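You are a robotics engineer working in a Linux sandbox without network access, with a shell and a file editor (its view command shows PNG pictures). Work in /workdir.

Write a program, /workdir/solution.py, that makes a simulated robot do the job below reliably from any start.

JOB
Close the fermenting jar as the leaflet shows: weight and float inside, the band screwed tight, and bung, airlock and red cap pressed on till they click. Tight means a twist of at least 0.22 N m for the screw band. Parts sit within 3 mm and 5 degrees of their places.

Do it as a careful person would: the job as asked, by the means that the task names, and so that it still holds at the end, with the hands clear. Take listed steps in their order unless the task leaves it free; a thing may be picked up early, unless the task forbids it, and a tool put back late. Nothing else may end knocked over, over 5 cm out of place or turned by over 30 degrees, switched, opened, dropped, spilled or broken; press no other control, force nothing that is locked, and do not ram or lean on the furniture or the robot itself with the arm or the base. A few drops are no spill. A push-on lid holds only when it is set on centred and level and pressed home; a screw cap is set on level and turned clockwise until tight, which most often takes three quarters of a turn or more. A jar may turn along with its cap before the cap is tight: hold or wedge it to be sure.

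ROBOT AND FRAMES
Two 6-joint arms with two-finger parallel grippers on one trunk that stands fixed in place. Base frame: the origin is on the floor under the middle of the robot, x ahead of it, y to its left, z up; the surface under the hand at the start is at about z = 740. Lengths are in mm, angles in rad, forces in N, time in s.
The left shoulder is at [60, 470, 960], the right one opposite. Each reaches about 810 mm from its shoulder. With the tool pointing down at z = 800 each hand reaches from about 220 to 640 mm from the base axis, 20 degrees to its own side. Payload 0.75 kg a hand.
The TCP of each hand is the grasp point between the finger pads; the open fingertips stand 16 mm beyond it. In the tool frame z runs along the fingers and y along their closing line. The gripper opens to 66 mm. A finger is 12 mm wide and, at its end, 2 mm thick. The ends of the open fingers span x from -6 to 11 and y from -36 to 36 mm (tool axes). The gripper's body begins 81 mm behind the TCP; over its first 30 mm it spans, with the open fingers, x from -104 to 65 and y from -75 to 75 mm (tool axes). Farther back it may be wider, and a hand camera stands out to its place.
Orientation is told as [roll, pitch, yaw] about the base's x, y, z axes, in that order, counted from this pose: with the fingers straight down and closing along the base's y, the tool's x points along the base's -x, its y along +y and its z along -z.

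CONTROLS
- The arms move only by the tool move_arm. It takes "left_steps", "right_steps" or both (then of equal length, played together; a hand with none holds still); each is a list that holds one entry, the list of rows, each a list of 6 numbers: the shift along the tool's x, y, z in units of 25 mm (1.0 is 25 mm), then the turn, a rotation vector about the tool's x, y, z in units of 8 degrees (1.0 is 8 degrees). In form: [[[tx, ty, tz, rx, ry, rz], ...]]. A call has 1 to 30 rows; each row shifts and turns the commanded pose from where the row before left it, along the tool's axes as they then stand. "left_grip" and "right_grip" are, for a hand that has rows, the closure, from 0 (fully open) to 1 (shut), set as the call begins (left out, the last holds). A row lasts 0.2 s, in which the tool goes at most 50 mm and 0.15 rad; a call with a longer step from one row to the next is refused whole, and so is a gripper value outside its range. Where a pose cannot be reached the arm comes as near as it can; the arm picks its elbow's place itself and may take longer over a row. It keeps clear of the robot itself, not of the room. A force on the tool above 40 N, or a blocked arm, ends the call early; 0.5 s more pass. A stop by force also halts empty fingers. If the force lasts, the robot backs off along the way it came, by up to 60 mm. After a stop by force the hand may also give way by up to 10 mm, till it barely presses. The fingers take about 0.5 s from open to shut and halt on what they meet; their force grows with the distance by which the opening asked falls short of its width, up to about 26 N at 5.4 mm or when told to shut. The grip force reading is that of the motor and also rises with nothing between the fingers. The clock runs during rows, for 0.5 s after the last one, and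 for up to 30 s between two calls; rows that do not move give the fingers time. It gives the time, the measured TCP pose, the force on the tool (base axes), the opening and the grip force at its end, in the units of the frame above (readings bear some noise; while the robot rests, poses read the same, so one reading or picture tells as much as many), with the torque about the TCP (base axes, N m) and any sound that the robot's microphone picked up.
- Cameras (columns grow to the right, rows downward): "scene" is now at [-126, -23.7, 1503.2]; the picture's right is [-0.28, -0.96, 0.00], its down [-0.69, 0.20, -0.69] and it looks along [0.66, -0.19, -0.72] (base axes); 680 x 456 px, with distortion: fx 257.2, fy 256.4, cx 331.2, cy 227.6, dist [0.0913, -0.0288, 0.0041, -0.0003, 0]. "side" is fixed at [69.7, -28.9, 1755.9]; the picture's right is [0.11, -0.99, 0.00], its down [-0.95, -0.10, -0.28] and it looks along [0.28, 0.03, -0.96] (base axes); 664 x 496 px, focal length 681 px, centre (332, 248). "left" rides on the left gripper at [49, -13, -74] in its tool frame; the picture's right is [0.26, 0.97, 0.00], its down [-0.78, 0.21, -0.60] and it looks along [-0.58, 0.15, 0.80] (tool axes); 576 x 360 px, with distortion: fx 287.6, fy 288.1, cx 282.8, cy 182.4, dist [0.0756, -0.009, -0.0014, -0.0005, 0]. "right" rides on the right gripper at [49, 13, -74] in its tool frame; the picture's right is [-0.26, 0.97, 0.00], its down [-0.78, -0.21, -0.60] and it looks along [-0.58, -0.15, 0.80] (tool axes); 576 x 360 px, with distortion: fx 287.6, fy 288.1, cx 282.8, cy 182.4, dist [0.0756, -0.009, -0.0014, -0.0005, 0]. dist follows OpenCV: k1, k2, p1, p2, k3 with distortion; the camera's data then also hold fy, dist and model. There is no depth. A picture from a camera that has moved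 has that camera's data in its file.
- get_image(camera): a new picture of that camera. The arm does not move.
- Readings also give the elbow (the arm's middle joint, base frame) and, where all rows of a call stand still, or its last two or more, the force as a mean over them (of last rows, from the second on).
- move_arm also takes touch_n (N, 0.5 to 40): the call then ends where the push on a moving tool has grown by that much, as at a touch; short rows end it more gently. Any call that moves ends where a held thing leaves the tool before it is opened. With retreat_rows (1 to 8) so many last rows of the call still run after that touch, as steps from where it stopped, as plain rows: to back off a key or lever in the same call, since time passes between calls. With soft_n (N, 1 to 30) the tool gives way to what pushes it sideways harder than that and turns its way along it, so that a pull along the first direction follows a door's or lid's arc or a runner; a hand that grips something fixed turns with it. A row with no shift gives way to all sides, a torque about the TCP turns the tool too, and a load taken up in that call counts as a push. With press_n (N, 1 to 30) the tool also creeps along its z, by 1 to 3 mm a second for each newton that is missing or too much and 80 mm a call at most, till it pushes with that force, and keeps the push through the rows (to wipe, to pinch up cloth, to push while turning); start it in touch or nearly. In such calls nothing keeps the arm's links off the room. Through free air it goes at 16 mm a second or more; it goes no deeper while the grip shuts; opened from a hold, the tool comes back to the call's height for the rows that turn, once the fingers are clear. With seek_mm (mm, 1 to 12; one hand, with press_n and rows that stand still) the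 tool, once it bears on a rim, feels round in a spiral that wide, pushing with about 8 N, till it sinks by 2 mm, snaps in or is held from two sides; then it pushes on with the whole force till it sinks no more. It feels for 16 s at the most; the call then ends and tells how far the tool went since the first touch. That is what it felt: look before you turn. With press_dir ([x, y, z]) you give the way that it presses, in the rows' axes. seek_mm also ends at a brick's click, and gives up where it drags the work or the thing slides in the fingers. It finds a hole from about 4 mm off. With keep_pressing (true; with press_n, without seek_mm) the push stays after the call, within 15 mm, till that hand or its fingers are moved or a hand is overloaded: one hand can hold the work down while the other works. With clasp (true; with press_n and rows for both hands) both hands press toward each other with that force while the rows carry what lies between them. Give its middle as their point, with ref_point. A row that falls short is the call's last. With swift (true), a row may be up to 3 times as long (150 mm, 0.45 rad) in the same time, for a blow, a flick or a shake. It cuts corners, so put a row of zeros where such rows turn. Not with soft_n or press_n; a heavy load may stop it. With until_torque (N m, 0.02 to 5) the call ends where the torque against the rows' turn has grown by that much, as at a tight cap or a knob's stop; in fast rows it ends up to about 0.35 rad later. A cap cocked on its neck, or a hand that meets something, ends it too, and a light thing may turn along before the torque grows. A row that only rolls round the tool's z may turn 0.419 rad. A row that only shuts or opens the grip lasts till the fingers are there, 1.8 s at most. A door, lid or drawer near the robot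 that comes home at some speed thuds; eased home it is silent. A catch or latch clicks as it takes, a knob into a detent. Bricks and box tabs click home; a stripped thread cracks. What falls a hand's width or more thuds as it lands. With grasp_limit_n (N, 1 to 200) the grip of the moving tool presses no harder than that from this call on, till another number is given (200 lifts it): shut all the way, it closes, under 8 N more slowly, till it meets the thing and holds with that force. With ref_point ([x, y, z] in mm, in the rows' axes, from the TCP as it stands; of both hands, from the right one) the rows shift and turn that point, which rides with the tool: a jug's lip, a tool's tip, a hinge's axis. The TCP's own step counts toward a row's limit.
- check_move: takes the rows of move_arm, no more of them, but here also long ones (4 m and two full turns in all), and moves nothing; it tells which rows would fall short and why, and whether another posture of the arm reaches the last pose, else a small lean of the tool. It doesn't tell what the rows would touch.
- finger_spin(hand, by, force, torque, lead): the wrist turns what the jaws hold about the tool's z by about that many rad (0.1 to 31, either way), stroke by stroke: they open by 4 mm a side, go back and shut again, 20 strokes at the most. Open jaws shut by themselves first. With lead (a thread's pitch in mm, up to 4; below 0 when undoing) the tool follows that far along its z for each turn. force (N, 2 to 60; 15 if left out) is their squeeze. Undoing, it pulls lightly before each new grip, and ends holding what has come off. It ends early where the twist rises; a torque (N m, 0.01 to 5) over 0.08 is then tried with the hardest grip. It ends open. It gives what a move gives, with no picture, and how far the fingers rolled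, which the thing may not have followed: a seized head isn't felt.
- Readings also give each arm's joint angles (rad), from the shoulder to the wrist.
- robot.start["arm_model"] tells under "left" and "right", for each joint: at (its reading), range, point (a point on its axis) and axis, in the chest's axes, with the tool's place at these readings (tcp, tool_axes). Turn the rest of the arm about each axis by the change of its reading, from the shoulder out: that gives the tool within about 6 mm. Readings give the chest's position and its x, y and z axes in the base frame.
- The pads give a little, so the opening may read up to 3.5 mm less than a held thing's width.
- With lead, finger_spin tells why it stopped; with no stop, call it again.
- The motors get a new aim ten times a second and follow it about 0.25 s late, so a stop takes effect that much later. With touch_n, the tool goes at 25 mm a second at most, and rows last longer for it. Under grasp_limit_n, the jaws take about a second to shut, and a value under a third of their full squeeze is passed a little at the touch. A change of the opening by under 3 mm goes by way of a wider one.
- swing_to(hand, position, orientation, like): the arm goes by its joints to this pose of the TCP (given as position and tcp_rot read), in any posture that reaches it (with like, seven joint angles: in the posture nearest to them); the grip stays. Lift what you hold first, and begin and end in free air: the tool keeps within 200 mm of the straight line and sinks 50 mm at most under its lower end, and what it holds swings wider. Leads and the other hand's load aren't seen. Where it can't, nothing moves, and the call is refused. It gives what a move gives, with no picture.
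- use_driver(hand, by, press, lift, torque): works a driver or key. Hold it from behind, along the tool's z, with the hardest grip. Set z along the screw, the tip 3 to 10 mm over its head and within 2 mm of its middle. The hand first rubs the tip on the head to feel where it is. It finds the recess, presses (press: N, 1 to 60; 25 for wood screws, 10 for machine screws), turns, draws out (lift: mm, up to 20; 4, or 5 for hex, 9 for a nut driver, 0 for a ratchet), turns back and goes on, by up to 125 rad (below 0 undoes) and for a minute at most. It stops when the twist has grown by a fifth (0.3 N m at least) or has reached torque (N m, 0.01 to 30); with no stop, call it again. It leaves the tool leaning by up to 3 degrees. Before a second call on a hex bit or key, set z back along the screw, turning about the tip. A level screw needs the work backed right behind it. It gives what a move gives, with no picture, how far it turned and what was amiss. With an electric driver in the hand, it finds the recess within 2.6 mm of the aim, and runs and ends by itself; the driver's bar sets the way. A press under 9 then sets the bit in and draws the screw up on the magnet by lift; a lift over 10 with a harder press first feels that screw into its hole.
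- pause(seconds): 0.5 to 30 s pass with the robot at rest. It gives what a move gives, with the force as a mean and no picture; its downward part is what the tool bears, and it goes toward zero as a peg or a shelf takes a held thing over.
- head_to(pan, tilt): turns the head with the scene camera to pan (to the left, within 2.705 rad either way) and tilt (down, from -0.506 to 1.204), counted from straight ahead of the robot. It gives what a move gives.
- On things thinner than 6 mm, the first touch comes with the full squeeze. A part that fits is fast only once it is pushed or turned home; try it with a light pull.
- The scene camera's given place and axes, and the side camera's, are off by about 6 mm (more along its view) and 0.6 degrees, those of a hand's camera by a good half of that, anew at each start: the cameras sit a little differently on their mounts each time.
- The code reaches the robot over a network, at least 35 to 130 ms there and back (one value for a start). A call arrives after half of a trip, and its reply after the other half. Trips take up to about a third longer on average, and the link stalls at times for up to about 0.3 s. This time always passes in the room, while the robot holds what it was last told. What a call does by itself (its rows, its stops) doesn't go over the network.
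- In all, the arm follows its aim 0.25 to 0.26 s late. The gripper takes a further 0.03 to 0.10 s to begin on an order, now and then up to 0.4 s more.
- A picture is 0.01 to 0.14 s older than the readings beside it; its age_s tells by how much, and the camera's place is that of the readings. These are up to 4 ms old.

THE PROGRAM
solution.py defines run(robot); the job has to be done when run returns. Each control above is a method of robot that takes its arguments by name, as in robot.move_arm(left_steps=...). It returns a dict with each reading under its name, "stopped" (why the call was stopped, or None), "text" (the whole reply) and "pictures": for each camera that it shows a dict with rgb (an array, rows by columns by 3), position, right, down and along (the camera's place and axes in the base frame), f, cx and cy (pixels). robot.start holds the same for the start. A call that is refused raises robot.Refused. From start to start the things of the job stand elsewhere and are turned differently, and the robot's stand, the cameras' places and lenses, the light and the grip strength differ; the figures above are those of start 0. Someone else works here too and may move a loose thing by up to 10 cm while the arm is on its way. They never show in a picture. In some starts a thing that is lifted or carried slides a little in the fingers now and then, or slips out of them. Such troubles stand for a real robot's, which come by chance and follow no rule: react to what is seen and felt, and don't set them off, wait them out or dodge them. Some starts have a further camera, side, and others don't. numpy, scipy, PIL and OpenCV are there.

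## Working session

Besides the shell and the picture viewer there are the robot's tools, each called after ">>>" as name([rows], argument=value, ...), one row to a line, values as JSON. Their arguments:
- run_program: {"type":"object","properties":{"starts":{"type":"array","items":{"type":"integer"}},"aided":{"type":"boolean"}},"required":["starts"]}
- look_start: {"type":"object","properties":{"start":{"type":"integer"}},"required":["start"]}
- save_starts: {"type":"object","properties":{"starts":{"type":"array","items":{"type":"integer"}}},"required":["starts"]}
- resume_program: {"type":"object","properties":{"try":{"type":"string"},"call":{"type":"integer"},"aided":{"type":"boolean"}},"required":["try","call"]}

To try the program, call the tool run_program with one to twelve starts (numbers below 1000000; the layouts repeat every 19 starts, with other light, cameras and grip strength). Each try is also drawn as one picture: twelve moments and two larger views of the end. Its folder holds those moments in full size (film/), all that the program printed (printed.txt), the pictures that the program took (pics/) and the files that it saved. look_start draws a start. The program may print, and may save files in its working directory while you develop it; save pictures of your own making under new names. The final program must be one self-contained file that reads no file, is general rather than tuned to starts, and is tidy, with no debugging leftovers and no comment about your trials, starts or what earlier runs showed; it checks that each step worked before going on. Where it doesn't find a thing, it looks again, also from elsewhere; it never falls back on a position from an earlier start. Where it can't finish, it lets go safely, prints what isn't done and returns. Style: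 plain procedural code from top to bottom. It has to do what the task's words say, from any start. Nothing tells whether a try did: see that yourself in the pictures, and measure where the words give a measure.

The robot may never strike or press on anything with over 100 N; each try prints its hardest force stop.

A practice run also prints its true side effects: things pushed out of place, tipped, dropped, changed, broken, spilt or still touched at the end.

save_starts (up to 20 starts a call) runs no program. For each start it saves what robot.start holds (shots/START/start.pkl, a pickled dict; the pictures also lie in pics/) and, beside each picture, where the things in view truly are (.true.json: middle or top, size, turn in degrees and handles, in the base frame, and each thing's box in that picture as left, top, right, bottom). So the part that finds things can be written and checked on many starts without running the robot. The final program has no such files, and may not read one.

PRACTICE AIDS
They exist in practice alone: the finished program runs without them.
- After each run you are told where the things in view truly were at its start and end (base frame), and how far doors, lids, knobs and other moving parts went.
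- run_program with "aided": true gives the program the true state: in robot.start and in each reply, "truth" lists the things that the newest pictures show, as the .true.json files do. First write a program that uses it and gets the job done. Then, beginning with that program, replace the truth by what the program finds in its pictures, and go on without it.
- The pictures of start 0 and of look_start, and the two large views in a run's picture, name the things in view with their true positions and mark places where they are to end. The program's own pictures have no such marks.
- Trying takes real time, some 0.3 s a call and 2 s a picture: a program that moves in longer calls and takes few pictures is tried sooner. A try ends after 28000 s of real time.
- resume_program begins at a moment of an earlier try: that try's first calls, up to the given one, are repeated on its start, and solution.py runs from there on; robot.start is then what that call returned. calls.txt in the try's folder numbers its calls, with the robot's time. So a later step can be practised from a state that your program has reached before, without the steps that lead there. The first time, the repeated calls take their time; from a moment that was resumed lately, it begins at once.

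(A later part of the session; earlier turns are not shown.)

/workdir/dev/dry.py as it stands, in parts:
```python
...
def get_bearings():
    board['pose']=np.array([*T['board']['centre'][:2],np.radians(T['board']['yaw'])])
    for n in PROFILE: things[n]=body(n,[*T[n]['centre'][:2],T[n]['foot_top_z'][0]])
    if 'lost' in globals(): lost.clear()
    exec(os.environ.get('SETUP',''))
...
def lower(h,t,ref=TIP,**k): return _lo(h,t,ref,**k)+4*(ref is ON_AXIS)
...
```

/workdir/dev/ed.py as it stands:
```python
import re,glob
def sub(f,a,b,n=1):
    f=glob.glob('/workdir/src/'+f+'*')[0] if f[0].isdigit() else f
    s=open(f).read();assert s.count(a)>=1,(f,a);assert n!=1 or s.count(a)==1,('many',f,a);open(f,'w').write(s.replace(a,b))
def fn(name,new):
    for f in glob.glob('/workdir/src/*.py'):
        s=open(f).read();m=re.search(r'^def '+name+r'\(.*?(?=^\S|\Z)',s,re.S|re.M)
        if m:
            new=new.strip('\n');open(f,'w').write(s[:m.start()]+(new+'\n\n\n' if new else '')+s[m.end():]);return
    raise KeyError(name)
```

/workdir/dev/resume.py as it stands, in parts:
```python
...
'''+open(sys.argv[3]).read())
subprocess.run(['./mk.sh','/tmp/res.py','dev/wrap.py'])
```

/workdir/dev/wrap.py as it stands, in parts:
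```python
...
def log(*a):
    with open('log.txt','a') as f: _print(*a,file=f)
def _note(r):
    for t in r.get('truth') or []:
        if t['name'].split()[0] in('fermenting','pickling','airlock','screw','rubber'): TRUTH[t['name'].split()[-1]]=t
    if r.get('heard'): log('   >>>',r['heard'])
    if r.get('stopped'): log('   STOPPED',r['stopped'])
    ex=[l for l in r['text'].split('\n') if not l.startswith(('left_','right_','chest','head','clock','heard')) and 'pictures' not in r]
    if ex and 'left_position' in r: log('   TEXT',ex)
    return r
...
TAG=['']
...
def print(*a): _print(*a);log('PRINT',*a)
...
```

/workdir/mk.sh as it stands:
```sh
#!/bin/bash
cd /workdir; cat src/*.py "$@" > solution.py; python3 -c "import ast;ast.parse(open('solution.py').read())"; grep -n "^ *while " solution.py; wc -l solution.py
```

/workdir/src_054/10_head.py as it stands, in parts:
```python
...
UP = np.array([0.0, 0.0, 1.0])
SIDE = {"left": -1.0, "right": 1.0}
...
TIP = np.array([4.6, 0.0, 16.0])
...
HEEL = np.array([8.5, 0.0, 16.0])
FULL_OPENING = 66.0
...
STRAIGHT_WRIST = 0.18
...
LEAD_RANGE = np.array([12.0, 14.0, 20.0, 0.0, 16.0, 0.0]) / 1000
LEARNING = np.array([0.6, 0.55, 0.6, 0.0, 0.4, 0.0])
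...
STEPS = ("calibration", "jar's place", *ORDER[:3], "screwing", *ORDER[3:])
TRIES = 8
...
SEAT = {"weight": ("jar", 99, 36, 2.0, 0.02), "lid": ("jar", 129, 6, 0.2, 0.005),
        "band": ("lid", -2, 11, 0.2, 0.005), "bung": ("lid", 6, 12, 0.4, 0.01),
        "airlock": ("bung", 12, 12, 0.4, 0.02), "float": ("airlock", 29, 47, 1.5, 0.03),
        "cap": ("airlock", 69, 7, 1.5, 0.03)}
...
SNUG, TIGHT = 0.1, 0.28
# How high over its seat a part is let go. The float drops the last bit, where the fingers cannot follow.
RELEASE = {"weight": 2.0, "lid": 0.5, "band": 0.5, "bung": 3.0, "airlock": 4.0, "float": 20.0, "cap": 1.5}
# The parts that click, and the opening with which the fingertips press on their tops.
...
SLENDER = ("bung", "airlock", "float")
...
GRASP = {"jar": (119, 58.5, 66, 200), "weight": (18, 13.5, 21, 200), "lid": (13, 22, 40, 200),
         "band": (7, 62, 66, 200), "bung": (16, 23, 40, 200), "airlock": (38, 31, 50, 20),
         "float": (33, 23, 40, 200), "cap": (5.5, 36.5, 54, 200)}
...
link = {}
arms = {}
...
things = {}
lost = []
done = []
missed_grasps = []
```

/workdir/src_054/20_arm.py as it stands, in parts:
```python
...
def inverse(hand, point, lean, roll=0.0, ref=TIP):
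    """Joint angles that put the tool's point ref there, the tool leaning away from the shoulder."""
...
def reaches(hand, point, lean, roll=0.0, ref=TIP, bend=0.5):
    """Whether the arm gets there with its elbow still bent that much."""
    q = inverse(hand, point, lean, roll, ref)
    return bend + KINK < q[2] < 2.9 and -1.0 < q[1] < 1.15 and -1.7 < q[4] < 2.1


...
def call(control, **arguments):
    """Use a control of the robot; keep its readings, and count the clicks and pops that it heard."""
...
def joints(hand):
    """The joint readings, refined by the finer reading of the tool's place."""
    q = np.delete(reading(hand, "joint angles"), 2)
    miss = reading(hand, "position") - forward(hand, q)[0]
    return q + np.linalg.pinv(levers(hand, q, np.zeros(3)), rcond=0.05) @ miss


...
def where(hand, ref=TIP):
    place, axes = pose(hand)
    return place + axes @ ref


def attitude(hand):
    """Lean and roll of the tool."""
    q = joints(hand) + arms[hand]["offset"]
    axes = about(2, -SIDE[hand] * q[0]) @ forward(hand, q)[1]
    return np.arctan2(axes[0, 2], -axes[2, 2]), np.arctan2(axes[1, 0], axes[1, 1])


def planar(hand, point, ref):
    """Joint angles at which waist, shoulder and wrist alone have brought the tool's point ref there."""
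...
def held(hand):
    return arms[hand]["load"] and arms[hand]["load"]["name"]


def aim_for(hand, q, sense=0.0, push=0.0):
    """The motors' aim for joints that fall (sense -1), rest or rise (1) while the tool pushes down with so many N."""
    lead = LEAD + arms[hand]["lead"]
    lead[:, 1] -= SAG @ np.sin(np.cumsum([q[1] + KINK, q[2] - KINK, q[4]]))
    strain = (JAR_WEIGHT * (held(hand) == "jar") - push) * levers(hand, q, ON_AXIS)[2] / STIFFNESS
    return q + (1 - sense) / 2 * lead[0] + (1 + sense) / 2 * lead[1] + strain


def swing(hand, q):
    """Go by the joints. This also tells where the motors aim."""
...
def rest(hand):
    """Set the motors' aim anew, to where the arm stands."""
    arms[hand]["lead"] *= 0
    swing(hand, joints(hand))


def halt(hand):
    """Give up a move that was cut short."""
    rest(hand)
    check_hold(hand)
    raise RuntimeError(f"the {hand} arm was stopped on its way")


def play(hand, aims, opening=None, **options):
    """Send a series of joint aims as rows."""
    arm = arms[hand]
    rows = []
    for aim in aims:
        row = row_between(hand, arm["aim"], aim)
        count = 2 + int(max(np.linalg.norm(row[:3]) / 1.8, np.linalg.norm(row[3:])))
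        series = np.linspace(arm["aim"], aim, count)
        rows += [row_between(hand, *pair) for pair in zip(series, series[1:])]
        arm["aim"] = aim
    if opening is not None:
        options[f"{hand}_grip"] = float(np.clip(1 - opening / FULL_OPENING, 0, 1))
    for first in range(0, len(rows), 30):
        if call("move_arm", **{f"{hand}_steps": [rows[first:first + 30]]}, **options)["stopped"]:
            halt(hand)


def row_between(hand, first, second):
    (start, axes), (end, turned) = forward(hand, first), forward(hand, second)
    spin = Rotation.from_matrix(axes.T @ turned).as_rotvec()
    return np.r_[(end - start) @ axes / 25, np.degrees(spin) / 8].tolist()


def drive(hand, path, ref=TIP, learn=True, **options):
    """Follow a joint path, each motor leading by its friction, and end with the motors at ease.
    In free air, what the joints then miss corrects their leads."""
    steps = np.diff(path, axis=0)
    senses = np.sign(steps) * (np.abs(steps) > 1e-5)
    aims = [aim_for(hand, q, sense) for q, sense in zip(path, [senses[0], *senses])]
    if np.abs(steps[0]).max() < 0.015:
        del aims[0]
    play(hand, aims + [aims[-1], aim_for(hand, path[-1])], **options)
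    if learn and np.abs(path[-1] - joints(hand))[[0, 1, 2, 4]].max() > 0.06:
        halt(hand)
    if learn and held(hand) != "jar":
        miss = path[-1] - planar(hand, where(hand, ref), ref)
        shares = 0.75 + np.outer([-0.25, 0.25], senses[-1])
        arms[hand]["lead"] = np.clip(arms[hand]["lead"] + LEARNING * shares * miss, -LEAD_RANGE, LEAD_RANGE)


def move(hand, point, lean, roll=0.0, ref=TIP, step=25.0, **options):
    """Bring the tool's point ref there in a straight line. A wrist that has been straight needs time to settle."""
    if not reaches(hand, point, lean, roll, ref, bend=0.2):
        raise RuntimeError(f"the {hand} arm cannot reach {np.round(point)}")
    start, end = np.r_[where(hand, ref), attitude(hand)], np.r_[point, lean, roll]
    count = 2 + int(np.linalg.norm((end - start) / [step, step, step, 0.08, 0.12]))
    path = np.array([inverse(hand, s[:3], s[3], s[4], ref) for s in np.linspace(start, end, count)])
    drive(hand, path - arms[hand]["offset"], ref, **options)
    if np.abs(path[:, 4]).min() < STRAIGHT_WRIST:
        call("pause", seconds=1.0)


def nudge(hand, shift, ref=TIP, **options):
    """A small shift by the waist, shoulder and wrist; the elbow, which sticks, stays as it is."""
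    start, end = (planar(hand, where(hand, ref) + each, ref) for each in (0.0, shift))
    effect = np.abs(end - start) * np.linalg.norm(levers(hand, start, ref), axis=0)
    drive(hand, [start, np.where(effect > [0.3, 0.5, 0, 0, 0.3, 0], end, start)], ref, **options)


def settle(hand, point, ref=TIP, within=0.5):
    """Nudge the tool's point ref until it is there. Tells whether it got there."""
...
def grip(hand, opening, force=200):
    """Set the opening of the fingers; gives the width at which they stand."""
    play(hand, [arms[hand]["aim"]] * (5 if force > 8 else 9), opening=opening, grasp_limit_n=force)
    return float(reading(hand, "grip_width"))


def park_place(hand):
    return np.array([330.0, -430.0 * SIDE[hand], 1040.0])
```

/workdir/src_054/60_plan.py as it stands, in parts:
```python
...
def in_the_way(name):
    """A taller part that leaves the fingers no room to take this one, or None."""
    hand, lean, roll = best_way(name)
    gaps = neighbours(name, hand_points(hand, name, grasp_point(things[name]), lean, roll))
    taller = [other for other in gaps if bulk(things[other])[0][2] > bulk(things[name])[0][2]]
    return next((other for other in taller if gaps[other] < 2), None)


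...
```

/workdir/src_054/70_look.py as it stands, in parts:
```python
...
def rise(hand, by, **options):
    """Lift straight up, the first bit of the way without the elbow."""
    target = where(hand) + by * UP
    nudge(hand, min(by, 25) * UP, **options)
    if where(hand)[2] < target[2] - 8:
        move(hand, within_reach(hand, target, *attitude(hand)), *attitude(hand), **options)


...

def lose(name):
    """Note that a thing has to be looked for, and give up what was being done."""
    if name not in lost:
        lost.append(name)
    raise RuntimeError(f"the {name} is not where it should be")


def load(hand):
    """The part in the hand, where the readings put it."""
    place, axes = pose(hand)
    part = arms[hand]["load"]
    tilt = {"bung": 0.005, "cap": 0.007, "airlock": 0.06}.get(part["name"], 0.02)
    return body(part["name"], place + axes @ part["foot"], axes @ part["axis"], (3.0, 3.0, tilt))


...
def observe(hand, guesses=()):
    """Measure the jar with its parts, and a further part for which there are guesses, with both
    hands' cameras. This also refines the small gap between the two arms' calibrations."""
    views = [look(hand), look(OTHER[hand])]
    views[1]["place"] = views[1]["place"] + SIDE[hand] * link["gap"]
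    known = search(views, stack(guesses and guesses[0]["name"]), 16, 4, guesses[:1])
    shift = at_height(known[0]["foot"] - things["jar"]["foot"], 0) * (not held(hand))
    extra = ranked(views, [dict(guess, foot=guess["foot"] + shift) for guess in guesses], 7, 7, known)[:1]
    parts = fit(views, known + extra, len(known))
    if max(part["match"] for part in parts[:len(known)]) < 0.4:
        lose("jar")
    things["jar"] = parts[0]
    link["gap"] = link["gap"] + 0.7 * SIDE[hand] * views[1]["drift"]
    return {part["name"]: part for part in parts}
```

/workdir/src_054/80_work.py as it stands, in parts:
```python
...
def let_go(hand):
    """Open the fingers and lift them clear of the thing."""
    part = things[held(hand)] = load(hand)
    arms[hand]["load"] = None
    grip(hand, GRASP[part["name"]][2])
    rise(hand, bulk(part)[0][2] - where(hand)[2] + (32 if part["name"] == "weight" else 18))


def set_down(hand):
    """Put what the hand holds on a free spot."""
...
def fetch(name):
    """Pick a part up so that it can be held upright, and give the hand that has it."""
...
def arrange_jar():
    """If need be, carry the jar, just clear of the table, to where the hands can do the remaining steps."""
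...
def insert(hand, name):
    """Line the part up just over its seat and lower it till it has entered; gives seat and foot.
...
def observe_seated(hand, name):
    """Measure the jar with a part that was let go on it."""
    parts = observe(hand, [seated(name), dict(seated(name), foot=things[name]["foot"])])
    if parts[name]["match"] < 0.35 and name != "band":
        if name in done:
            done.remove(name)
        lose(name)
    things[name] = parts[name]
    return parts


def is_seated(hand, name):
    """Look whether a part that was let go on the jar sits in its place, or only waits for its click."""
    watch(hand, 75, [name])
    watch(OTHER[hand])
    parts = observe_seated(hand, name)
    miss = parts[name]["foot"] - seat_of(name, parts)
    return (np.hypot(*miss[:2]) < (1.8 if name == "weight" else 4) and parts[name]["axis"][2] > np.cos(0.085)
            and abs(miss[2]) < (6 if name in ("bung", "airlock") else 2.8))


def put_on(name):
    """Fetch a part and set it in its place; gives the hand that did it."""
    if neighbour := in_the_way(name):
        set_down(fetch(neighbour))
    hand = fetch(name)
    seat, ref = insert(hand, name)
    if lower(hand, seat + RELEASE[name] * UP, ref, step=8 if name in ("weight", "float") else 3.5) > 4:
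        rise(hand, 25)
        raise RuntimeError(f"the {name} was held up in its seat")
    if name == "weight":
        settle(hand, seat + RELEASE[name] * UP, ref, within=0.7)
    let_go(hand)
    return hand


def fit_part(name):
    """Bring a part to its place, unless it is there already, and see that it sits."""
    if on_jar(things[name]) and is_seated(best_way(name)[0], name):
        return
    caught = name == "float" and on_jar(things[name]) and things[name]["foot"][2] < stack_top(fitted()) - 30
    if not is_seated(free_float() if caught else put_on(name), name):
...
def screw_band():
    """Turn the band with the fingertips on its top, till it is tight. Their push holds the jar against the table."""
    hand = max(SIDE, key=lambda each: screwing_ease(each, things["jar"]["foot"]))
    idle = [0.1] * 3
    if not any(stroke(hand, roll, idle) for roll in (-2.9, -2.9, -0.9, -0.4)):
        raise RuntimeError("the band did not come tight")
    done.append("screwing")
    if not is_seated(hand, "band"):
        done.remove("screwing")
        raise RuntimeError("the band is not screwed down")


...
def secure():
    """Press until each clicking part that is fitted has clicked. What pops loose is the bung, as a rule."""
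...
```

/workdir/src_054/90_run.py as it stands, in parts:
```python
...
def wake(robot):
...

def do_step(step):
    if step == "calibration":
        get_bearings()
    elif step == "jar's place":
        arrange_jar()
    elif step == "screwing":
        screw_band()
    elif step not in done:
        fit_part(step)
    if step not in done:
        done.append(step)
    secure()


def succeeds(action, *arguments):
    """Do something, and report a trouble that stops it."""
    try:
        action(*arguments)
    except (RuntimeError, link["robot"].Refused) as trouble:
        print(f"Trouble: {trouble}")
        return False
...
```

```bash
cd /workdir && cat > dev/mg.py <<'E'
# python3 dev/mg.py RUN cols scale n1 n2 ... : montage of those pictures -> v/a.png
import sys,glob
from PIL import Image,ImageDraw
d=glob.glob('runs/'+sys.argv[1])[0];c=int(sys.argv[2]);s=float(sys.argv[3])
fs=[glob.glob(f'{d}/pics/{int(n):03d}_*.png')[0] for n in sys.argv[4:]]
w,h=int(576*s),int(360*s);M=Image.new('RGB',(w*c,h*((len(fs)+c-1)//c)))
for k,f in enumerate(fs):
    im=Image.open(f).convert('RGB').resize((w,h));ImageDraw.Draw(im).text((3,3),f.split('/')[-1],fill=(255,0,255));M.paste(im,(k%c*w,k//c*h))
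M.save('v/a.png')
E
python3 dev/mg.py 054_start606 4 0.75 506 507 511 512 526 527 531 534 547 551 554 558 561 565 569 572
```

```text
(no output)
```

View /workdir/v/a.png

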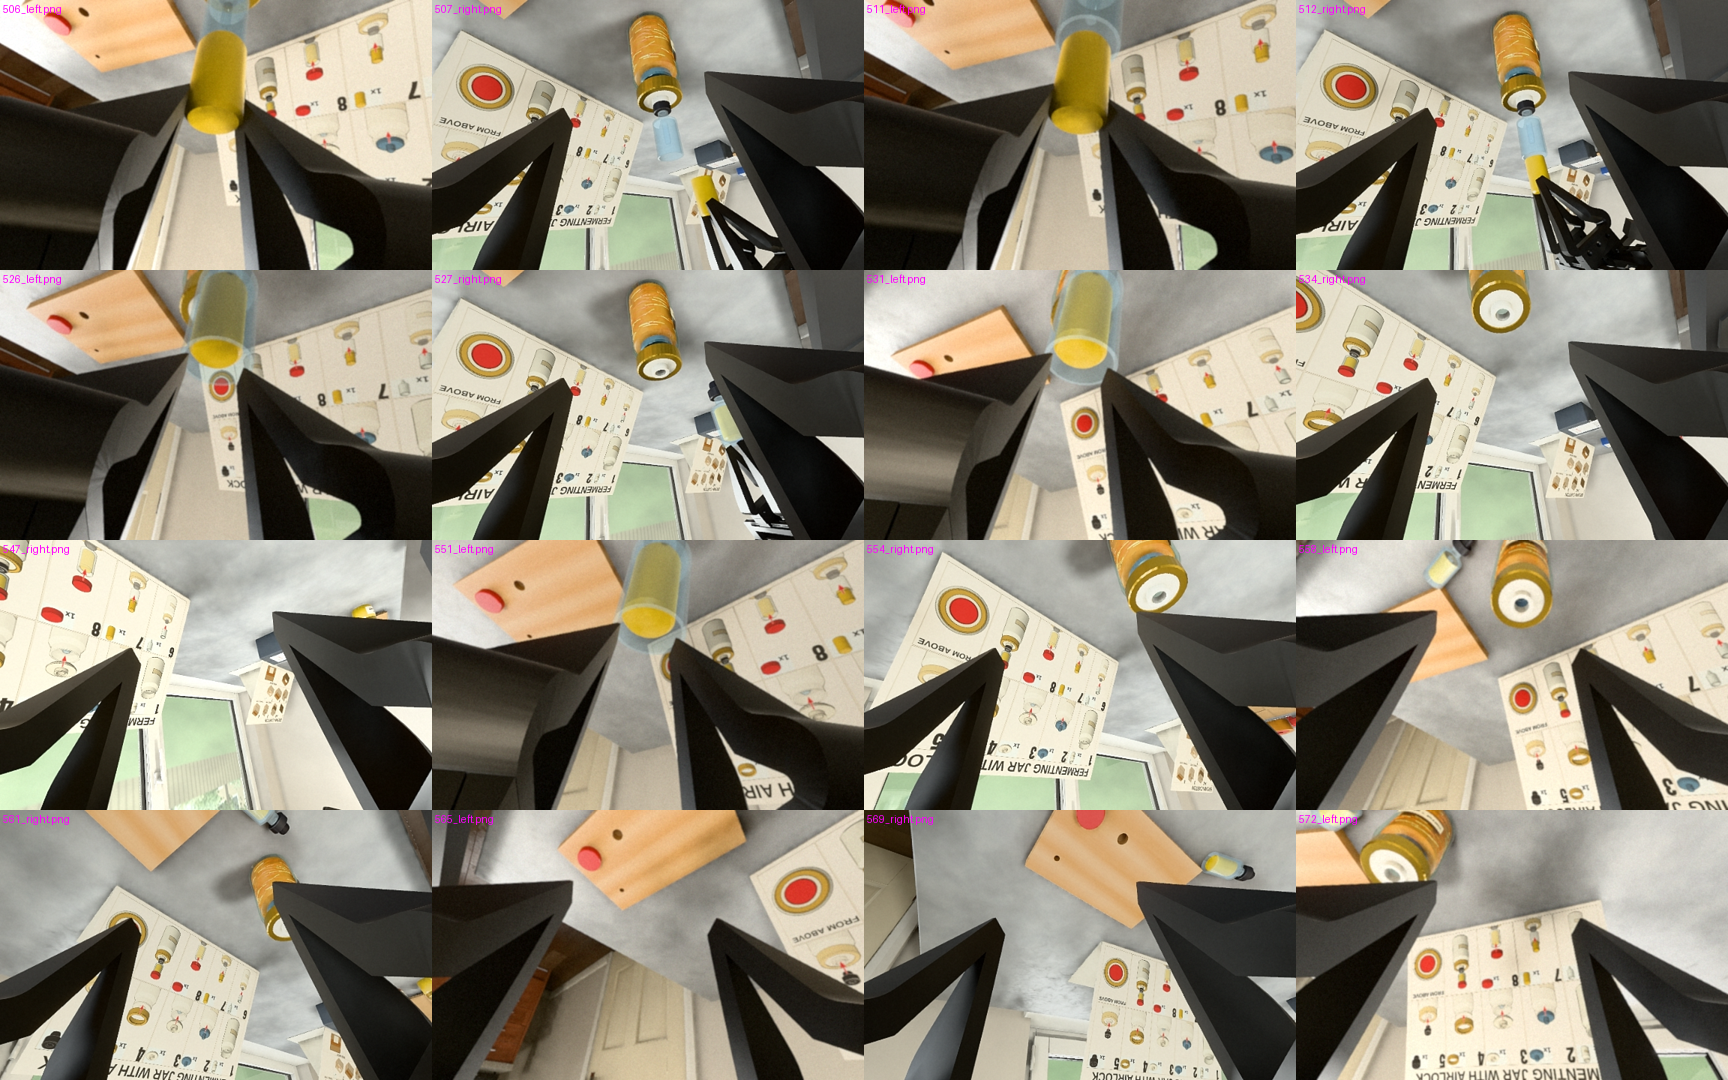

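```bash
cd /workdir
cat > dev/fl.py <<'E'
import pickle,glob,sys,numpy as np
G={};exec(''.join(open(f).read() for f in sorted(glob.glob('src/*.py'))),G)
for d in sorted(glob.glob('runs/'+sys.argv[1])):
    try: REC,DRV=pickle.load(open(d+'/rec.pkl','rb'))
    except Exception: continue
    R=[r for r in REC if r['tag'].startswith('insert') and r['tag'].endswith('float')]
    if not R: continue
    h=R[-1]['tag'].split()[1];arms,board,things,done=R[-1]['state'];L=arms[h]['load']
    k=[i for i,x in enumerate(DRV) if x[-1]=='do_step float' and DRV[min(i+1,len(DRV)-1)][-1].startswith('let_go')]
    if not k: continue
    p,A=G['forward'](h,DRV[k[-1]][4]+arms[h]['offset'])
    heel=(p+A@G['HEEL'])[2];foot=(p+A@L['foot'])[2];rim=things['jar']['foot'][2]+147+76
    print(d[5:],h[0],'lean %.2f heel-foot %.1f foot-seat %.1f heel-rim %.1f'%(np.arccos(-A[2,2]),heel-foot,foot-rim+47,heel-rim))
E
python3 dev/fl.py '05[023]*' | sort -k10 -n | awk '{print $1,$2,$4,$6,$8,$10}' | column -c 160; echo; for d in runs/04[678]_* runs/05[023]_*; do grep -A1 'is_seated .* weight' $d/log.txt | grep obs | sed 's/.*weight-jar//; s/tilt \[[^]]*\]//; s/tilt.*//' | tr -s ' ' | tr '\n' ';' ; echo " $(basename $d | sed s/_start/:/)"; done | column -c 200
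```

```text
bash: column: command not found
bash: column: command not found
```

```bash
cd /workdir && for s in 603 604 605; do echo $s; grep -v 'move_arm$' runs/054_start$s/calls.txt | awk '$1>30 && ($1<150 || $4!="get_image") {printf "%s:%d%s ", $1,$2,substr($4,1,1)}'; echo; done
```

```text
603
32:68g 58:107g 60:108g 76:134g 77:134g 81:139g 82:139g 95:157g 96:157g 99:162g 102:165g 110:179g 111:179g 115:183g 116:184g 127:198g 128:198g 131:203g 133:205g 141:218g 142:218g 146:223g 147:223g 273:408s 358:534p 361:537p 371:551s 374:559p 376:566p 378:570p 392:589p 395:593p 403:605p 434:648p 444:662p 
604
32:65g 54:97g 57:99g 69:119g 70:119g 78:128g 79:129g 98:153g 99:153g 104:169g 105:169g 108:175g 111:178g 119:191g 120:191g 124:196g 125:196g 135:209g 136:209g 141:220g 144:224g 258:390p 261:393p 270:406p 411:592s 436:629p 447:645p 
605
32:69g 59:115g 62:118g 70:133g 71:133g 76:139g 77:139g 90:156g 91:156g 96:174g 97:174g 100:178g 103:181g 111:194g 112:194g 116:199g 117:199g 135:222g 136:223g 140:233g 143:236g 421:645p 431:659p 465:704p 480:727p 481:728s 
```

```bash
cd /workdir && python3 dev/fl.py '05[023]*' | sort -k10 -n | awk '{print $1,$2,$4,$6,$8,$10}' | sed 's/_start/:/' | paste - - - ; echo; for d in runs/04[678]_* runs/05[023]_*; do grep -A1 'is_seated .* weight' $d/log.txt | grep obs | sed 's/.*weight-jar//; s/tilt \[[^]]*\]//; s/tilt.*//; s/[0-9.]* *\]/]/g; s/[][]//g; s/\. / /g' | tr -s ' ' | tr '\n' ';' ; echo "$(basename $d | sed s/_start/:/)"; done | paste - - - -
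```

```text
053:538 r 0.32 31.7 15.7 0.4	052:518 r 0.44 31.7 15.8 0.6	053:546 r 0.66 30.3 17.3 0.6
050:306 l 0.44 30.2 19.0 2.3	052:516 l 0.65 29.7 19.6 2.3	050:307 l 0.65 31.1 18.4 2.4
050:246 r 0.56 31.1 18.9 3.0	052:512 r 0.55 31.2 18.8 3.0	053:549 l 0.42 30.4 19.6 3.0
050:214 l 0.53 29.6 20.5 3.1	053:548 r 0.45 31.3 18.8 3.1	052:522 r 0.45 30.7 19.5 3.2
050:303 r 0.63 30.7 19.7 3.4	052:519 l 0.64 30.6 19.9 3.5	053:540 l 0.44 32.2 18.4 3.7
052:514 l 0.44 30.3 20.6 3.9	052:513 r 0.45 32.9 18.2 4.1	053:511 l 0.43 31.8 19.3 4.1
050:302 l 0.44 32.8 18.8 4.6	052:515 l 0.43 32.1 19.6 4.6	052:520 l 0.44 30.6 21.0 4.6
052:521 l 0.43 32.9 18.7 4.6	053:541 r 0.46 32.1 19.6 4.7	050:308 r 0.55 32.0 19.9 4.9
050:239 l 0.64 32.4 19.6 5.1	050:304 r 0.44 31.2 20.9 5.1	053:544 l 0.54 32.4 19.8 5.1
050:301 l 0.44 33.4 19.0 5.4	050:207 l 0.44 32.8 19.8 5.6	052:517 r 0.55 32.1 20.5 5.6
053:536 r 0.35 33.5 19.2 5.6	050:305 l 0.44 32.9 20.1 6.0	053:542 l 0.44 32.9 20.3 6.1
053:547 l 0.33 33.6 19.9 6.4	053:530 l 0.44 33.8 19.8 6.6	

 -0.6 -0.1 TRUE 0 0 ;046:192	 -0.5 0.3 TRUE 0 1 ;046:194	 0 1.2 TRUE 0 0 ;046:199	 -1.1 1.8 TRUE -1 2 ;046:200
 2.5 1.1 TRUE 2 1 ; 2.4 1.1 TRUE 2 1 ; 0.4 -0.5 TRUE 0 -1 ;046:201	 0.4 0.2 TRUE 1 0 ;046:202	 0.2 -0.5 TRUE 1 0 ;046:203	 0.5 0.9 TRUE 0 1 ;046:204
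 -0.6 -0.1 TRUE 0 0 ;046:205	 0.6 -0.1 TRUE 0 0 ;046:206	 0.2 -0.4 TRUE 0 0 ;046:207	 -0.3 0.8 TRUE 0 1 ;046:208
 -0.5 -0.1 TRUE -1 0 ;047:192	 0.1 0.5 TRUE 0 0 ;047:194	 -0.4 0.7 TRUE 0 0 ;047:199	 -0.4 -0.9 TRUE -1 -1 ;047:207
 1 -0.9 TRUE 1 -1 ;047:208	 0.6 0.5 TRUE 0 1 ;047:209	047:214	 0.6 -0.3 TRUE 0 0 ;047:216
 -0.2 -0.1 TRUE -1 0 ;047:217	 0.9 -1.1 TRUE 1 -1 ;047:219	 0.4 0 TRUE 1 0 ;047:221	 -0.1 -0.4 TRUE 0 0 ;047:226
 -0.6 -0.9 TRUE -1 0 ;048:207	048:214	 0.7 -0.1 TRUE 0 0 ;048:229	 0.3 -1.2 TRUE 0 -1 ;048:231
 0.5 -0.2 TRUE 0 0 ;048:234	 0.8 -0.5 TRUE 1 0 ;048:239	 0.2 -1.1 TRUE 0 -1 ;048:241	 0 -0.9 TRUE 0 -1 ;048:242
 -3 1.6 TRUE -4 2 ; -3 1.5 TRUE -4 2 ; -0.3 0.6 TRUE -1 0 ;048:243	 0.7 -0.2 TRUE 1 0 ;048:244	 -1.3 -0.2 TRUE -1 0 ;048:245	 0.4 -0.6 TRUE 1 -1 ;048:246
 -0.7 -0.5 TRUE -1 0 ;050:207	 -0.1 0.5 TRUE -1 0 ;050:214	 0.7 -1.1 TRUE 0 -1 ;050:239	 -0.6 -0.5 TRUE 0 0 ;050:246
 -0.8 -0.9 TRUE -1 -2 ;050:301	 -0.3 -0.4 TRUE 0 0 ;050:302	 -1.1 0.3 TRUE -1 -1 ;050:303	 0.4 0.8 TRUE 0 1 ;050:304
 0.7 -1 TRUE 0 -1 ;050:305	 -0.2 -0.4 TRUE 0 0 ;050:306	 0.4 -0 TRUE 0 0 ;050:307	 0.2 1.2 TRUE 0 1 ;050:308
 0.7 -1 TRUE 1 -1 ;052:511	 0.6 1.1 TRUE 0 1 ;052:512	 -0.2 -0.7 TRUE -1 -1 ;052:513	 0.1 -0.2 TRUE 0 0 ;052:514
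 0.6 -0.3 TRUE 1 -1 ;052:515	 -0.4 -1.1 TRUE 0 0 ;052:516	 0.4 1.8 TRUE 0 2 ; 0.7 1.5 TRUE 0 2 ;052:517	 0.5 0.8 TRUE 1 0 ;052:518
 0.7 -0.3 TRUE 1 -1 ;052:519	 0.5 -0.3 TRUE 1 -1 ;052:520	 0.5 0.1 TRUE 0 1 ;052:521	 0.4 0.7 TRUE 1 0 ;052:522
 -0 -0.1 TRUE 0 0 ;053:511	 0.3 -0.5 TRUE 0 0 ;053:530	 -0 0.9 TRUE 0 1 ;053:536	 0.1 -0.7 TRUE 0 0 ;053:538
 0.1 -0.4 TRUE 0 0 ;053:540	 1 0.9 TRUE 2 1 ;053:541	 -0.4 -0 TRUE 0 1 ;053:542	 0.1 -0.2 TRUE 0 0 ;053:544
 -0.5 0.1 TRUE -1 0 ;053:546	 -0.4 -0 TRUE -1 0 ;053:547	 -0.5 -0.5 TRUE 0 -1 ;053:548	 -0.1 0.1 TRUE 0 0 ;053:549
```

```bash
cd /workdir && cat > dev/e19.py <<'E'

def run(robot):
    wake(robot)
    np.set_printoptions(precision=3,suppress=True,linewidth=200)
    g=np.random.default_rng(1);h='right'
    for hand in SIDE: swing(hand, inverse(hand, park_place(hand), 0.2))
    arms[h]['offset'][[3,5]]=-0.012,-0.017
    rows=[];q5=[]
    rb=row_between
    def rb2(hand,a,b): q5.append(b[4]);return rb(hand,a,b)
    globals()['row_between']=rb2
    c=call;texts=[]
    def call2(control,**a):
        if control=='move_arm': texts.append(robot.check_move(**{k:v for k,v in a.items() if 'steps' in k})['text'][:400].replace('\n',' / '))
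        t=link['reply']['clock'];r=c(control,**a)
        if control=='move_arm': texts.append('T %.1f rows %d'%(r['clock']-t,len(a[h+'_steps'][0]))+' '+' '.join(l for l in r['text'].split('\n') if not l.startswith(('left_','right_','chest','head','clock'))))
        return r
    globals()['call']=call2
    for k in range(50):
        p=np.array([318,-215,1000. if k%2==0 else 860.])+g.uniform(-12,12,3)
        q5.clear();texts.clear();ok=True
        try: move(h,p,0.9,step=30)
        except RuntimeError: ok=False
        a=np.array(q5);j=np.abs(a).argmin()
        print(k,'ok' if ok else 'HALT',a[max(j-1,0):j+2],a[-1].round(2),(joints(h)-arms[h]['aim'])[[3,5]],texts[1],texts[0] if not ok or k<2 or 'short' in texts[0] and k<12 else '')
E
./mk.sh dev/e19.py
```

```text
1673 solution.py
```

>>> run_program(starts=[530], aided=true)

```text
start 530: the program ran to its end; ended at 203 s after 151 calls; force stops 0; side effects: none; picture: runs/055_start530/film.png
truly, at the start (base frame, mm): fermenting jar middle [408.0, 171.0, 807.0], turned -108.0 degrees; pickling weight middle [360.0, -33.0, 771.0], turned -101.0 degrees; airlock lid middle [438.0, -48.0, 767.0], turned -101.0 degrees; airlock float middle [344.0, -91.0, 779.0], turned -101.0 degrees; screw band middle [418.0, -131.0, 767.0], turned -101.0 degrees; rubber bung middle [439.0, 58.0, 752.0], turned -165.0 degrees; airlock middle [385.0, 45.0, 778.0], turned -65.0 degrees; airlock cap middle [328.0, -203.0, 764.0], turned -101.0 degrees; airlock parts board middle [383.0, -124.0, 749.0], turned -101.0 degrees; fermenting jar leaflet middle [657.0, 163.0, 873.0], turned -92.0 degrees
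truly, at the end (base frame, mm): fermenting jar middle [408.0, 171.0, 807.0], turned -108.0 degrees; pickling weight middle [360.0, -33.0, 771.0], turned -101.0 degrees; airlock lid middle [438.0, -48.0, 767.0], turned -101.0 degrees; airlock float middle [344.0, -91.0, 779.0], turned -101.0 degrees; screw band middle [418.0, -131.0, 767.0], turned -101.0 degrees; rubber bung middle [439.0, 58.0, 752.0], turned -165.0 degrees; airlock middle [385.0, 45.0, 778.0], turned -65.0 degrees; airlock cap middle [328.0, -203.0, 764.0], turned -101.0 degrees; airlock parts board middle [383.0, -124.0, 749.0], turned -101.0 degrees; shipping label middle [495.0, 770.0, 815.0], turned -90.0 degrees
ints allow a turn about the tool's z of: [2.967, -3.142] 
31 ok [0.135 0.008 0.008] -0.43 [-0.012  0.007] T 2.4 rows 8 right joints allow a turn about the tool's z of: [2.967, -2.967] 
32 ok [-0.127  0.013  0.013] 0.26 [-0.019  0.021] T 2.5 rows 8 right joints allow a turn about the tool's z of: [2.967, -3.142] 
33 ok [0.134 0.004 0.004] -0.41 [-0.007  0.006] T 2.4 rows 8 right joints allow a turn about the tool's z of: [2.967, -2.967] 
34 ok [-0.152 -0.032 -0.032] 0.29 [-0.022  0.021] T 2.6 rows 9 right joints allow a turn about the tool's z of: [2.967, -3.142] 
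35 ok [ 0.062 -0.056 -0.056] -0.44 [-0.019  0.013] T 2.6 rows 9 right joints allow a turn about the tool's z of: [2.967, -2.967] 
36 ok [-0.14  -0.003 -0.003] 0.24 [ 0.014 -0.017] T 2.3 rows 8 right joints allow a turn about the tool's z of: [3.142, -3.142] 
37 ok [0.127 0.013 0.013] -0.38 [ 0.    -0.005] T 2.4 rows 8 right joints allow a turn about the tool's z of: [2.967, -2.967] 
38 ok [-0.091  0.035  0.035] 0.26 [-0.014  0.016] T 2.3 rows 8 right joints allow a turn about the tool's z of: [2.967, -3.142] 
39 ok [0.13  0.004 0.004] -0.41 [ 0.007 -0.003] T 2.4 rows 8 right joints allow a turn about the tool's z of: [2.967, -2.967] 
40 ok [-0.102  0.037  0.037] 0.28 [-0.017  0.018] T 2.3 rows 8 right joints allow a turn about the tool's z of: [2.967, -3.142] 
41 ok [ 0.073 -0.043 -0.043] -0.43 [ 0.002 -0.001] T 2.5 rows 9 right joints allow a turn about the tool's z of: [2.967, -2.967] 
42 ok [-0.132  0.008  0.008] 0.26 [ 0.004 -0.008] T 2.4 rows 8 right joints allow a turn about the tool's z of: [3.142, -2.967] 
43 ok [0.139 0.012 0.012] -0.4 [ 0.005 -0.003] T 2.4 rows 8 right joints allow a turn about the tool's z of: [2.967, -2.967] 
44 ok [-0.094  0.042  0.042] 0.28 [ 0.014 -0.02 ] T 2.5 rows 8 right joints allow a turn about the tool's z of: [2.967, -2.967] 
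45 ok [0.17  0.051 0.051] -0.35 [-0.031  0.018] T 2.3 rows 8 right joints allow a turn about the tool's z of: [2.967, -3.142] 
46 ok [-0.11   0.007  0.007] 0.22 [ 0.009 -0.007] T 2.3 rows 8 right joints allow a turn about the tool's z of: [2.967, -3.142] 
47 ok [ 0.104 -0.024 -0.024] -0.45 [ 0.012 -0.007] T 2.7 rows 8 right joints allow a turn about the tool's z of: [2.967, -2.967] 
48 ok [-0.147 -0.006 -0.006] 0.24 [-0.003  0.   ] T 2.4 rows 8 right joints allow a turn about the tool's z of: [2.967, -3.142] 
49 ok [ 0.117 -0.013 -0.013] -0.44 [-0.003  0.006] T 2.3 rows 8 right joints allow a turn about the tool's z of: [2.967, -2.967]
```

```bash
cd /workdir && head -31 runs/055_start530/printed.txt | sed "s/right joints allow a turn about the tool's z of: \[[^]]*\]//" | cut -c1-420
```

```text
0 ok [0.335 0.218 0.218] 0.22 [-0.04   0.046] T 3.8 rows 15  every row is in reach
1 ok [ 0.107 -0.014 -0.014] -0.41 [ 0.007 -0.003] T 2.4 rows 8  every row is in reach
2 ok [-0.117  0.02   0.02 ] 0.27 [ 0.002 -0.005] T 2.3 rows 8  
3 ok [0.144 0.019 0.019] -0.4 [ 0.002 -0.001] T 2.3 rows 8  
4 ok [-0.112  0.014  0.014] 0.24 [ 0.019 -0.022] T 2.4 rows 8  
5 ok [ 0.11  -0.013 -0.013] -0.43 [-0.     0.006] T 2.4 rows 8  
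6 HALT [-0.102  0.042  0.042] 0.29 [-0.007  0.005] T 1.7 rows 8 right hand out of reach, approached as far as the arm can: row 4 (row 4: the arm can't take that pose from this posture; short by 13.0 mm and 0.0 rad)  every row is in reach
7 ok [-0.017 -0.017] -0.35 [-0.015  0.011] T 2.0 rows 6  
8 ok [-0.077  0.043  0.043] 0.26 [ 0.021 -0.022] T 2.5 rows 8  
9 ok [0.145 0.034 0.034] -0.35 [-0.026  0.021] T 2.3 rows 8  
10 ok [-0.194 -0.062 -0.062] 0.28 [-0.012  0.009] T 2.3 rows 8  
11 ok [0.15  0.031 0.031] -0.35 [-0.019  0.009] T 2.5 rows 8  
12 ok [-0.081  0.045  0.045] 0.27 [ 0.037 -0.045] T 2.4 rows 8  
13 ok [0.151 0.031 0.031] -0.36 [-0.031  0.023] T 2.4 rows 8  
14 ok [-0.199 -0.06  -0.06 ] 0.3 [-0.002  0.   ] T 2.4 rows 8  
15 ok [0.168 0.041 0.041] -0.37 [ 0.011 -0.01 ] T 2.4 rows 8  
16 ok [-0.081  0.051  0.051] 0.28 [-0.043  0.053] T 2.6 rows 8  
17 ok [0.163 0.039 0.039] -0.37 [-0.005  0.002] T 2.4 rows 8  
18 ok [-0.07   0.069  0.069] 0.31 [ 0.014 -0.014] T 2.4 rows 8  
19 ok [ 0.082 -0.037 -0.037] -0.4 [ 0.005 -0.007] T 2.6 rows 9  
20 HALT [-0.104  0.036  0.036] 0.29 [ 0.005 -0.004] T 1.8 rows 8 right hand out of reach, approached as far as the arm can: row 4 (row 4: the arm can't take that pose from this posture; short by 10.0 mm and 0.0 rad)  every row is in reach
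21 ok [-0.017 -0.017] -0.42 [ 0.004 -0.01 ] T 2.0 rows 6  
22 ok [-0.165 -0.041 -0.041] 0.3 [ 0.004 -0.001] T 2.5 rows 9  
23 ok [0.166 0.033 0.033] -0.4 [-0.012  0.007] T 2.3 rows 8  
24 ok [-0.107  0.028  0.028] 0.27 [ 0.019 -0.019] T 2.4 rows 8  
25 ok [0.157 0.041 0.041] -0.36 [ 0.002 -0.005] T 2.4 rows 8  
26 ok [-0.076  0.049  0.049] 0.27 [ 0.021 -0.026] T 2.7 rows 8  
27 ok [0.164 0.055 0.055] -0.44 [-0.021  0.011] T 2.5 rows 9  
28 ok [-0.166 -0.04  -0.04 ] 0.29 [-0.002  0.   ] T 2.5 rows 9  
29 ok [0.158 0.023 0.023] -0.44 [ 0.    -0.001] T 2.4 rows 8  
30 ok [-0.124  0.014  0.014] 0.25 [0.    0.002] T 2.5 rows 8  
```

```bash
cd /workdir && python3 - <<'E'
import glob,re,collections,numpy as np
S=collections.defaultdict(list)
for d in sorted(glob.glob('runs/05[023]_*')+glob.glob('runs/04[78]_*')):
    for l in open(d+'/log.txt'):
        if 'obs#' in l:
            m=re.findall(r' ([a-z]{2})(\d+)(?= )',l.split('[')[0])
            for n,v in m[:-1]: S[n].append((int(v),d[5:]+l.split()[0][3:]))
for n,v in S.items():
    v.sort();print(n,len(v),np.percentile([x for x,_ in v],[1,5,50]),v[:6])
E
python3 - <<'E'
import pickle
s=pickle.load(open('/workdir/shots/1/start.pkl','rb'))
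print([j['range'] for j in s['arm_model']['right']['joints']] if 'joints' in s['arm_model']['right'] else s['arm_model']['right'])
E
```

```text
ja 1597 [52. 62. 79.] [(38, '047_start219#448'), (39, '047_start219#431'), (41, '047_start219#336'), (41, '047_start219#437'), (42, '047_start219#329'), (42, '047_start219#346')]
we 1414 [62. 67. 76.] [(34, '047_start219#462'), (46, '047_start217#393'), (51, '047_start217#383'), (52, '047_start208#405'), (52, '047_start216#162'), (52, '052_start517#400')]
li 1240 [47. 56. 71.] [(32, '047_start219#329'), (42, '047_start219#336'), (42, '050_start304#387'), (43, '050_start302#154'), (43, '050_start302#321'), (44, '047_start199#234')]
ba 890 [76.89 80.   86.  ] [(58, '047_start219#462'), (70, '050_start302#410'), (74, '047_start219#431'), (74, '050_start302#415'), (75, '047_start219#448'), (75, '050_start302#381')]
bu 657 [57.56 62.8  73.  ] [(54, '047_start216#443'), (54, '050_start207#468'), (55, '048_start207#339'), (55, '050_start307#327'), (55, '052_start515#386'), (57, '048_start239#444')]
ai 429 [45.28 51.   69.  ] [(38, '053_start544#372'), (41, '047_start216#394'), (44, '048_start231#357'), (44, '052_start514#356'), (45, '048_start241#388'), (46, '050_start207#412')]
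fl 253 [64.52 68.   82.  ] [(59, '048_start244#441'), (61, '050_start302#466'), (64, '047_start219#462'), (65, '047_start199#376'), (65, '053_start547#470'), (66, '047_start217#383')]
{'at': [0.95627, 0.50859, 0.0, 1.04877, -0.00017, 1.5989, 0.95155], 'range': [[-3.05433, 3.05433], [-1.81514, 1.22173], [0.0, 0.0], [0.03491, 3.10669], [-3.05433, 3.05433], [-1.8326, 2.19911], [-3.05433, 3.05433]], 'point': [[60.0, -470.0, -48.1], [60.0, -470.0, 0.0], [60.0, -470.0, 0.0], [174.2, -308.1, 233.0], [289.5, -144.7, 235.7], [347.2, -63.0, 237.1], [346.3, -64.3, 132.3]], 'axis': [[0.0, 0.0, 1.0], [-0.8171, 0.5765, 0.0], [0.0, 0.0, 0.0], [-0.8171, 0.5765, 0.0], [0.5765, 0.817, 0.0134], [-0.8171, 0.5765, -0.0002], [-0.0082, -0.0121, -0.9999]], 'slides': [False, False, False, False, False, False, False], 'tcp': [345.6, -65.4, 37.3], 'tool_axes': [[-1.0, -0.0039, 0.0075], [-0.004, 0.9999, -0.012], [-0.0074, -0.0121, -0.9999]]}
```

```bash
cd /workdir && cat > /tmp/e.py <<'E'
exec(open('dev/ed.py').read())
sub('10','''# How high over its seat a part is let go. The float drops the last bit, where the fingers cannot follow.
RELEASE = {"weight": 2.0, "lid": 0.5, "band": 0.5, "bung": 3.0, "airlock": 4.0, "float": 20.0, "cap": 1.5}''','''# How high over its seat a part is let go; for the float, how high the fingertips then stay over the airlock.
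RELEASE = {"weight": 2.0, "lid": 0.5, "band": 0.5, "bung": 3.0, "airlock": 4.0, "float": 8.0, "cap": 1.5}''')
sub('10','done = []','done = set()')
fn('play','''
def play(hand, aims, opening=None, **options):
    """Send a series of joint aims as rows. Tells whether the arm could take them all."""
    arm = arms[hand]
    rows = []
    for aim in aims:
        row = row_between(hand, arm["aim"], aim)
        count = 2 + int(max(np.linalg.norm(row[:3]) / 1.8, np.linalg.norm(row[3:])))
        series = np.linspace(arm["aim"], aim, count)
        rows += [row_between(hand, *pair) for pair in zip(series, series[1:])]
        arm["aim"] = aim
    if opening is not None:
        options[f"{hand}_grip"] = float(np.clip(1 - opening / FULL_OPENING, 0, 1))
    for first in range(0, len(rows), 30):
        reply = call("move_arm", **{f"{hand}_steps": [rows[first:first + 30]]}, **options)
        if reply["stopped"]:
            halt(hand)
        if "out of reach" in reply["text"]:
            rest(hand)
            return False
    return True
''')
fn('drive','''
def drive(hand, path, ref=TIP, learn=True, **options):
    """Follow a joint path, each motor leading by its friction, and end with the motors at ease.
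    In free air, what the joints then miss corrects their leads. Tells whether the arm took the whole path."""
    steps = np.diff(path, axis=0)
    senses = np.sign(steps) * (np.abs(steps) > 1e-5)
    aims = [aim_for(hand, q, sense) for q, sense in zip(path, [senses[0], *senses])]
    if np.abs(steps[0]).max() < 0.015:
        del aims[0]
    if not play(hand, aims + [aims[-1], aim_for(hand, path[-1])], **options):
        return False
    if learn and np.abs(path[-1] - joints(hand))[[0, 1, 2, 4]].max() > 0.06:
        halt(hand)
    if learn and held(hand) != "jar":
        miss = path[-1] - planar(hand, where(hand, ref), ref)
        shares = 0.75 + np.outer([-0.25, 0.25], senses[-1])
        arms[hand]["lead"] = np.clip(arms[hand]["lead"] + LEARNING * shares * miss, -LEAD_RANGE, LEAD_RANGE)
    return True
''')
fn('move','''
def move(hand, point, lean, roll=0.0, ref=TIP, step=25.0, **options):
    """Bring the tool's point ref there in a straight line.
    Where the wrist passes through straight, the arm may stop short, and it needs time to settle."""
    if not reaches(hand, point, lean, roll, ref, bend=0.2):
        raise RuntimeError(f"the {hand} arm cannot reach {np.round(point)}")
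    for _ in range(3):
        start, end = np.r_[where(hand, ref), attitude(hand)], np.r_[point, lean, roll]
        count = 2 + int(np.linalg.norm((end - start) / [step, step, step, 0.08, 0.12]))
        path = np.array([inverse(hand, s[:3], s[3], s[4], ref) for s in np.linspace(start, end, count)])
        if drive(hand, path - arms[hand]["offset"], ref, **options):
            if np.abs(path[:, 4]).min() < STRAIGHT_WRIST:
                call("pause", seconds=1.0)
            return
    halt(hand)
''')
fn('lose','''
def lose(*names):
    """Note that things have to be looked for, and give up what was being done.
    If a part had been fitted, the job goes back to that step."""
    for name in names:
        if name not in lost:
            lost.append(name)
        if name in done:
            done.difference_update(STEPS[STEPS.index(name):])
    raise RuntimeError(f"the {names[-1]} is not where it should be")
''')
sub('70','''        lose("jar")
    things["jar"] = parts[0]
''','''        lose("jar")
    for part in parts[:len(known)]:
        if part["name"] in SLENDER and part["match"] < 0.22:
            lose("jar", part["name"])
    things["jar"] = parts[0]
''')
sub('80','''        if name in done:
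            done.remove(name)
        lose(name)''','''        lose(name)''')
sub('80','(1.8 if name == "weight" else 4)','(1.6 if name == "weight" else 4)')
fn('put_on','''
def put_on(name):
    """Fetch a part and set it in its place; gives the hand that did it."""
    if neighbour := in_the_way(name):
        set_down(fetch(neighbour))
    hand = fetch(name)
    seat, ref = insert(hand, name)
    release = seat + RELEASE[name] * UP
    if name == "float":
        release[2] += SEAT[name][2] + where(hand, ref)[2] - where(hand, HEEL)[2]
    if lower(hand, release, ref, step=8 if name in ("weight", "float") else 3.5) > 4:
        rise(hand, 25)
        raise RuntimeError(f"the {name} was held up in its seat")
    if name == "weight":
        settle(hand, release, ref, within=0.7)
    if name == "float":
        leave_airlock(hand)
    let_go(hand)
    return hand
''')
sub('80','''def put_on(name):''','''def leave_airlock(hand):
    """Let the float drop. Fingers that cannot spread are inside the airlock: they close again and come out first."""
    _, width, opening, _ = GRASP["float"]
    if grip(hand, opening) < width + 6:
        grip(hand, width - 3)
        nudge(hand, 10 * UP)


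def put_on(name):''')
sub('80','done.append("screwing")','done.add("screwing")')
fn('do_step','''
def do_step(step):
    if step == "calibration":
        get_bearings()
    elif step == "jar's place":
        arrange_jar()
    elif step == "screwing":
        screw_band()
    else:
        fit_part(step)
    done.add(step)


def carry_on():
    """Do the steps that are left, in their order."""
    for step in STEPS:
        if step not in done:
            do_step(step)
        secure()
''')
fn('run','''
def run(robot):
    wake(robot)
    setbacks = []
    for attempt in range(TRIES * (len(STEPS) + 1)):
        if (attempt == 0 or succeeds(take_stock)) and succeeds(carry_on):
            break
        setbacks.append(len(done))
        if setbacks.count(len(done)) == TRIES:
            left = [step for step in STEPS if step not in done]
            print(f"Not done: {', '.join(left) or 'pressing the parts on till they click'}")
            break
    for hand in SIDE:
        for _ in range(TRIES):
            if held(hand):
                succeeds(set_down, hand)
        succeeds(withdraw, hand)
''')
sub('dev/wrap.py','''    if r.get('stopped'): log''','''    if 'out of reach' in r.get('text',''): log('   SHORT',TAG[-1],[l for l in r['text'].split('\\n') if 'out of reach' in l])
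    if r.get('stopped'): log''')
import glob
fs=sorted(glob.glob('src/*.py'))
for f in fs:
    s=open(f).read().strip('\n')
    open(f,'w').write(s+('\n\n\n' if f!=fs[-1] else '\n'))
E
python3 /tmp/e.py && grep -n 'done\.' src/*.py; tail -22 dev/dry.py
```

```text
src/70_look.py:107:    """Note that things have to be looked for, and give up what was being done.
src/70_look.py:113:            done.difference_update(STEPS[STEPS.index(name):])
src/80_work.py:319:    done.add("screwing")
src/80_work.py:321:        done.remove("screwing")
src/90_run.py:42:    done.add(step)
    def move_arm(s,**k):
        G=s.G;s.n+=1;h='left' if 'left_steps' in k else 'right';a=G['arms'][h]['aim'];q=a.copy()
        for _ in range(3): q=q+a-G['aim_for'](h,q)
        s.q[h]=q;s.t+=.6+.2*len(k[h+'_steps'][0]);assert np.isfinite(k[h+'_steps']).all()
        st=[f.name for f in traceback.extract_stack()]
        if h+'_grip' in k:
            s.w[h]=66*(1-k[h+'_grip'])
            if s.w[h]==0:
                f=sys._getframe()
                for _ in range(20):
                    if 'name' in f.f_locals and f.f_locals['name'] in G['GRASP']: s.w[h]=G['GRASP'][f.f_locals['name']][1];break
                    f=f.f_back or f
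        return s.rep(heard='snap' if ('press_bung' in st and 'lower' in st) or ('press_top' in st and not {'move','nudge'}&set(st)) else None)
src=open('/workdir/solution.py').read();os.makedirs('/tmp/dry',exist_ok=True);os.chdir('/tmp/dry')
a,m,b=src.partition('# ======================= dev wrapper')
for s in map(int,sys.argv[1:]):
    if os.path.exists('log.txt'): os.remove('log.txt')
    G=dict(T=layout(s),os=os);exec(compile(a,'solution.py','exec'),G);exec(STUB,G);exec(m+b,G)
    r=Fake(G,pickle.load(open(f'/workdir/shots/{s%19}/start.pkl','rb')));G['run'](r);print(s,G['done'][-1:],r.n,int(r.t))
    if m:
        L=open('log.txt').read()
        if 'Traceback' in L: print(L[L.index('Traceback'):][-1200:])
```

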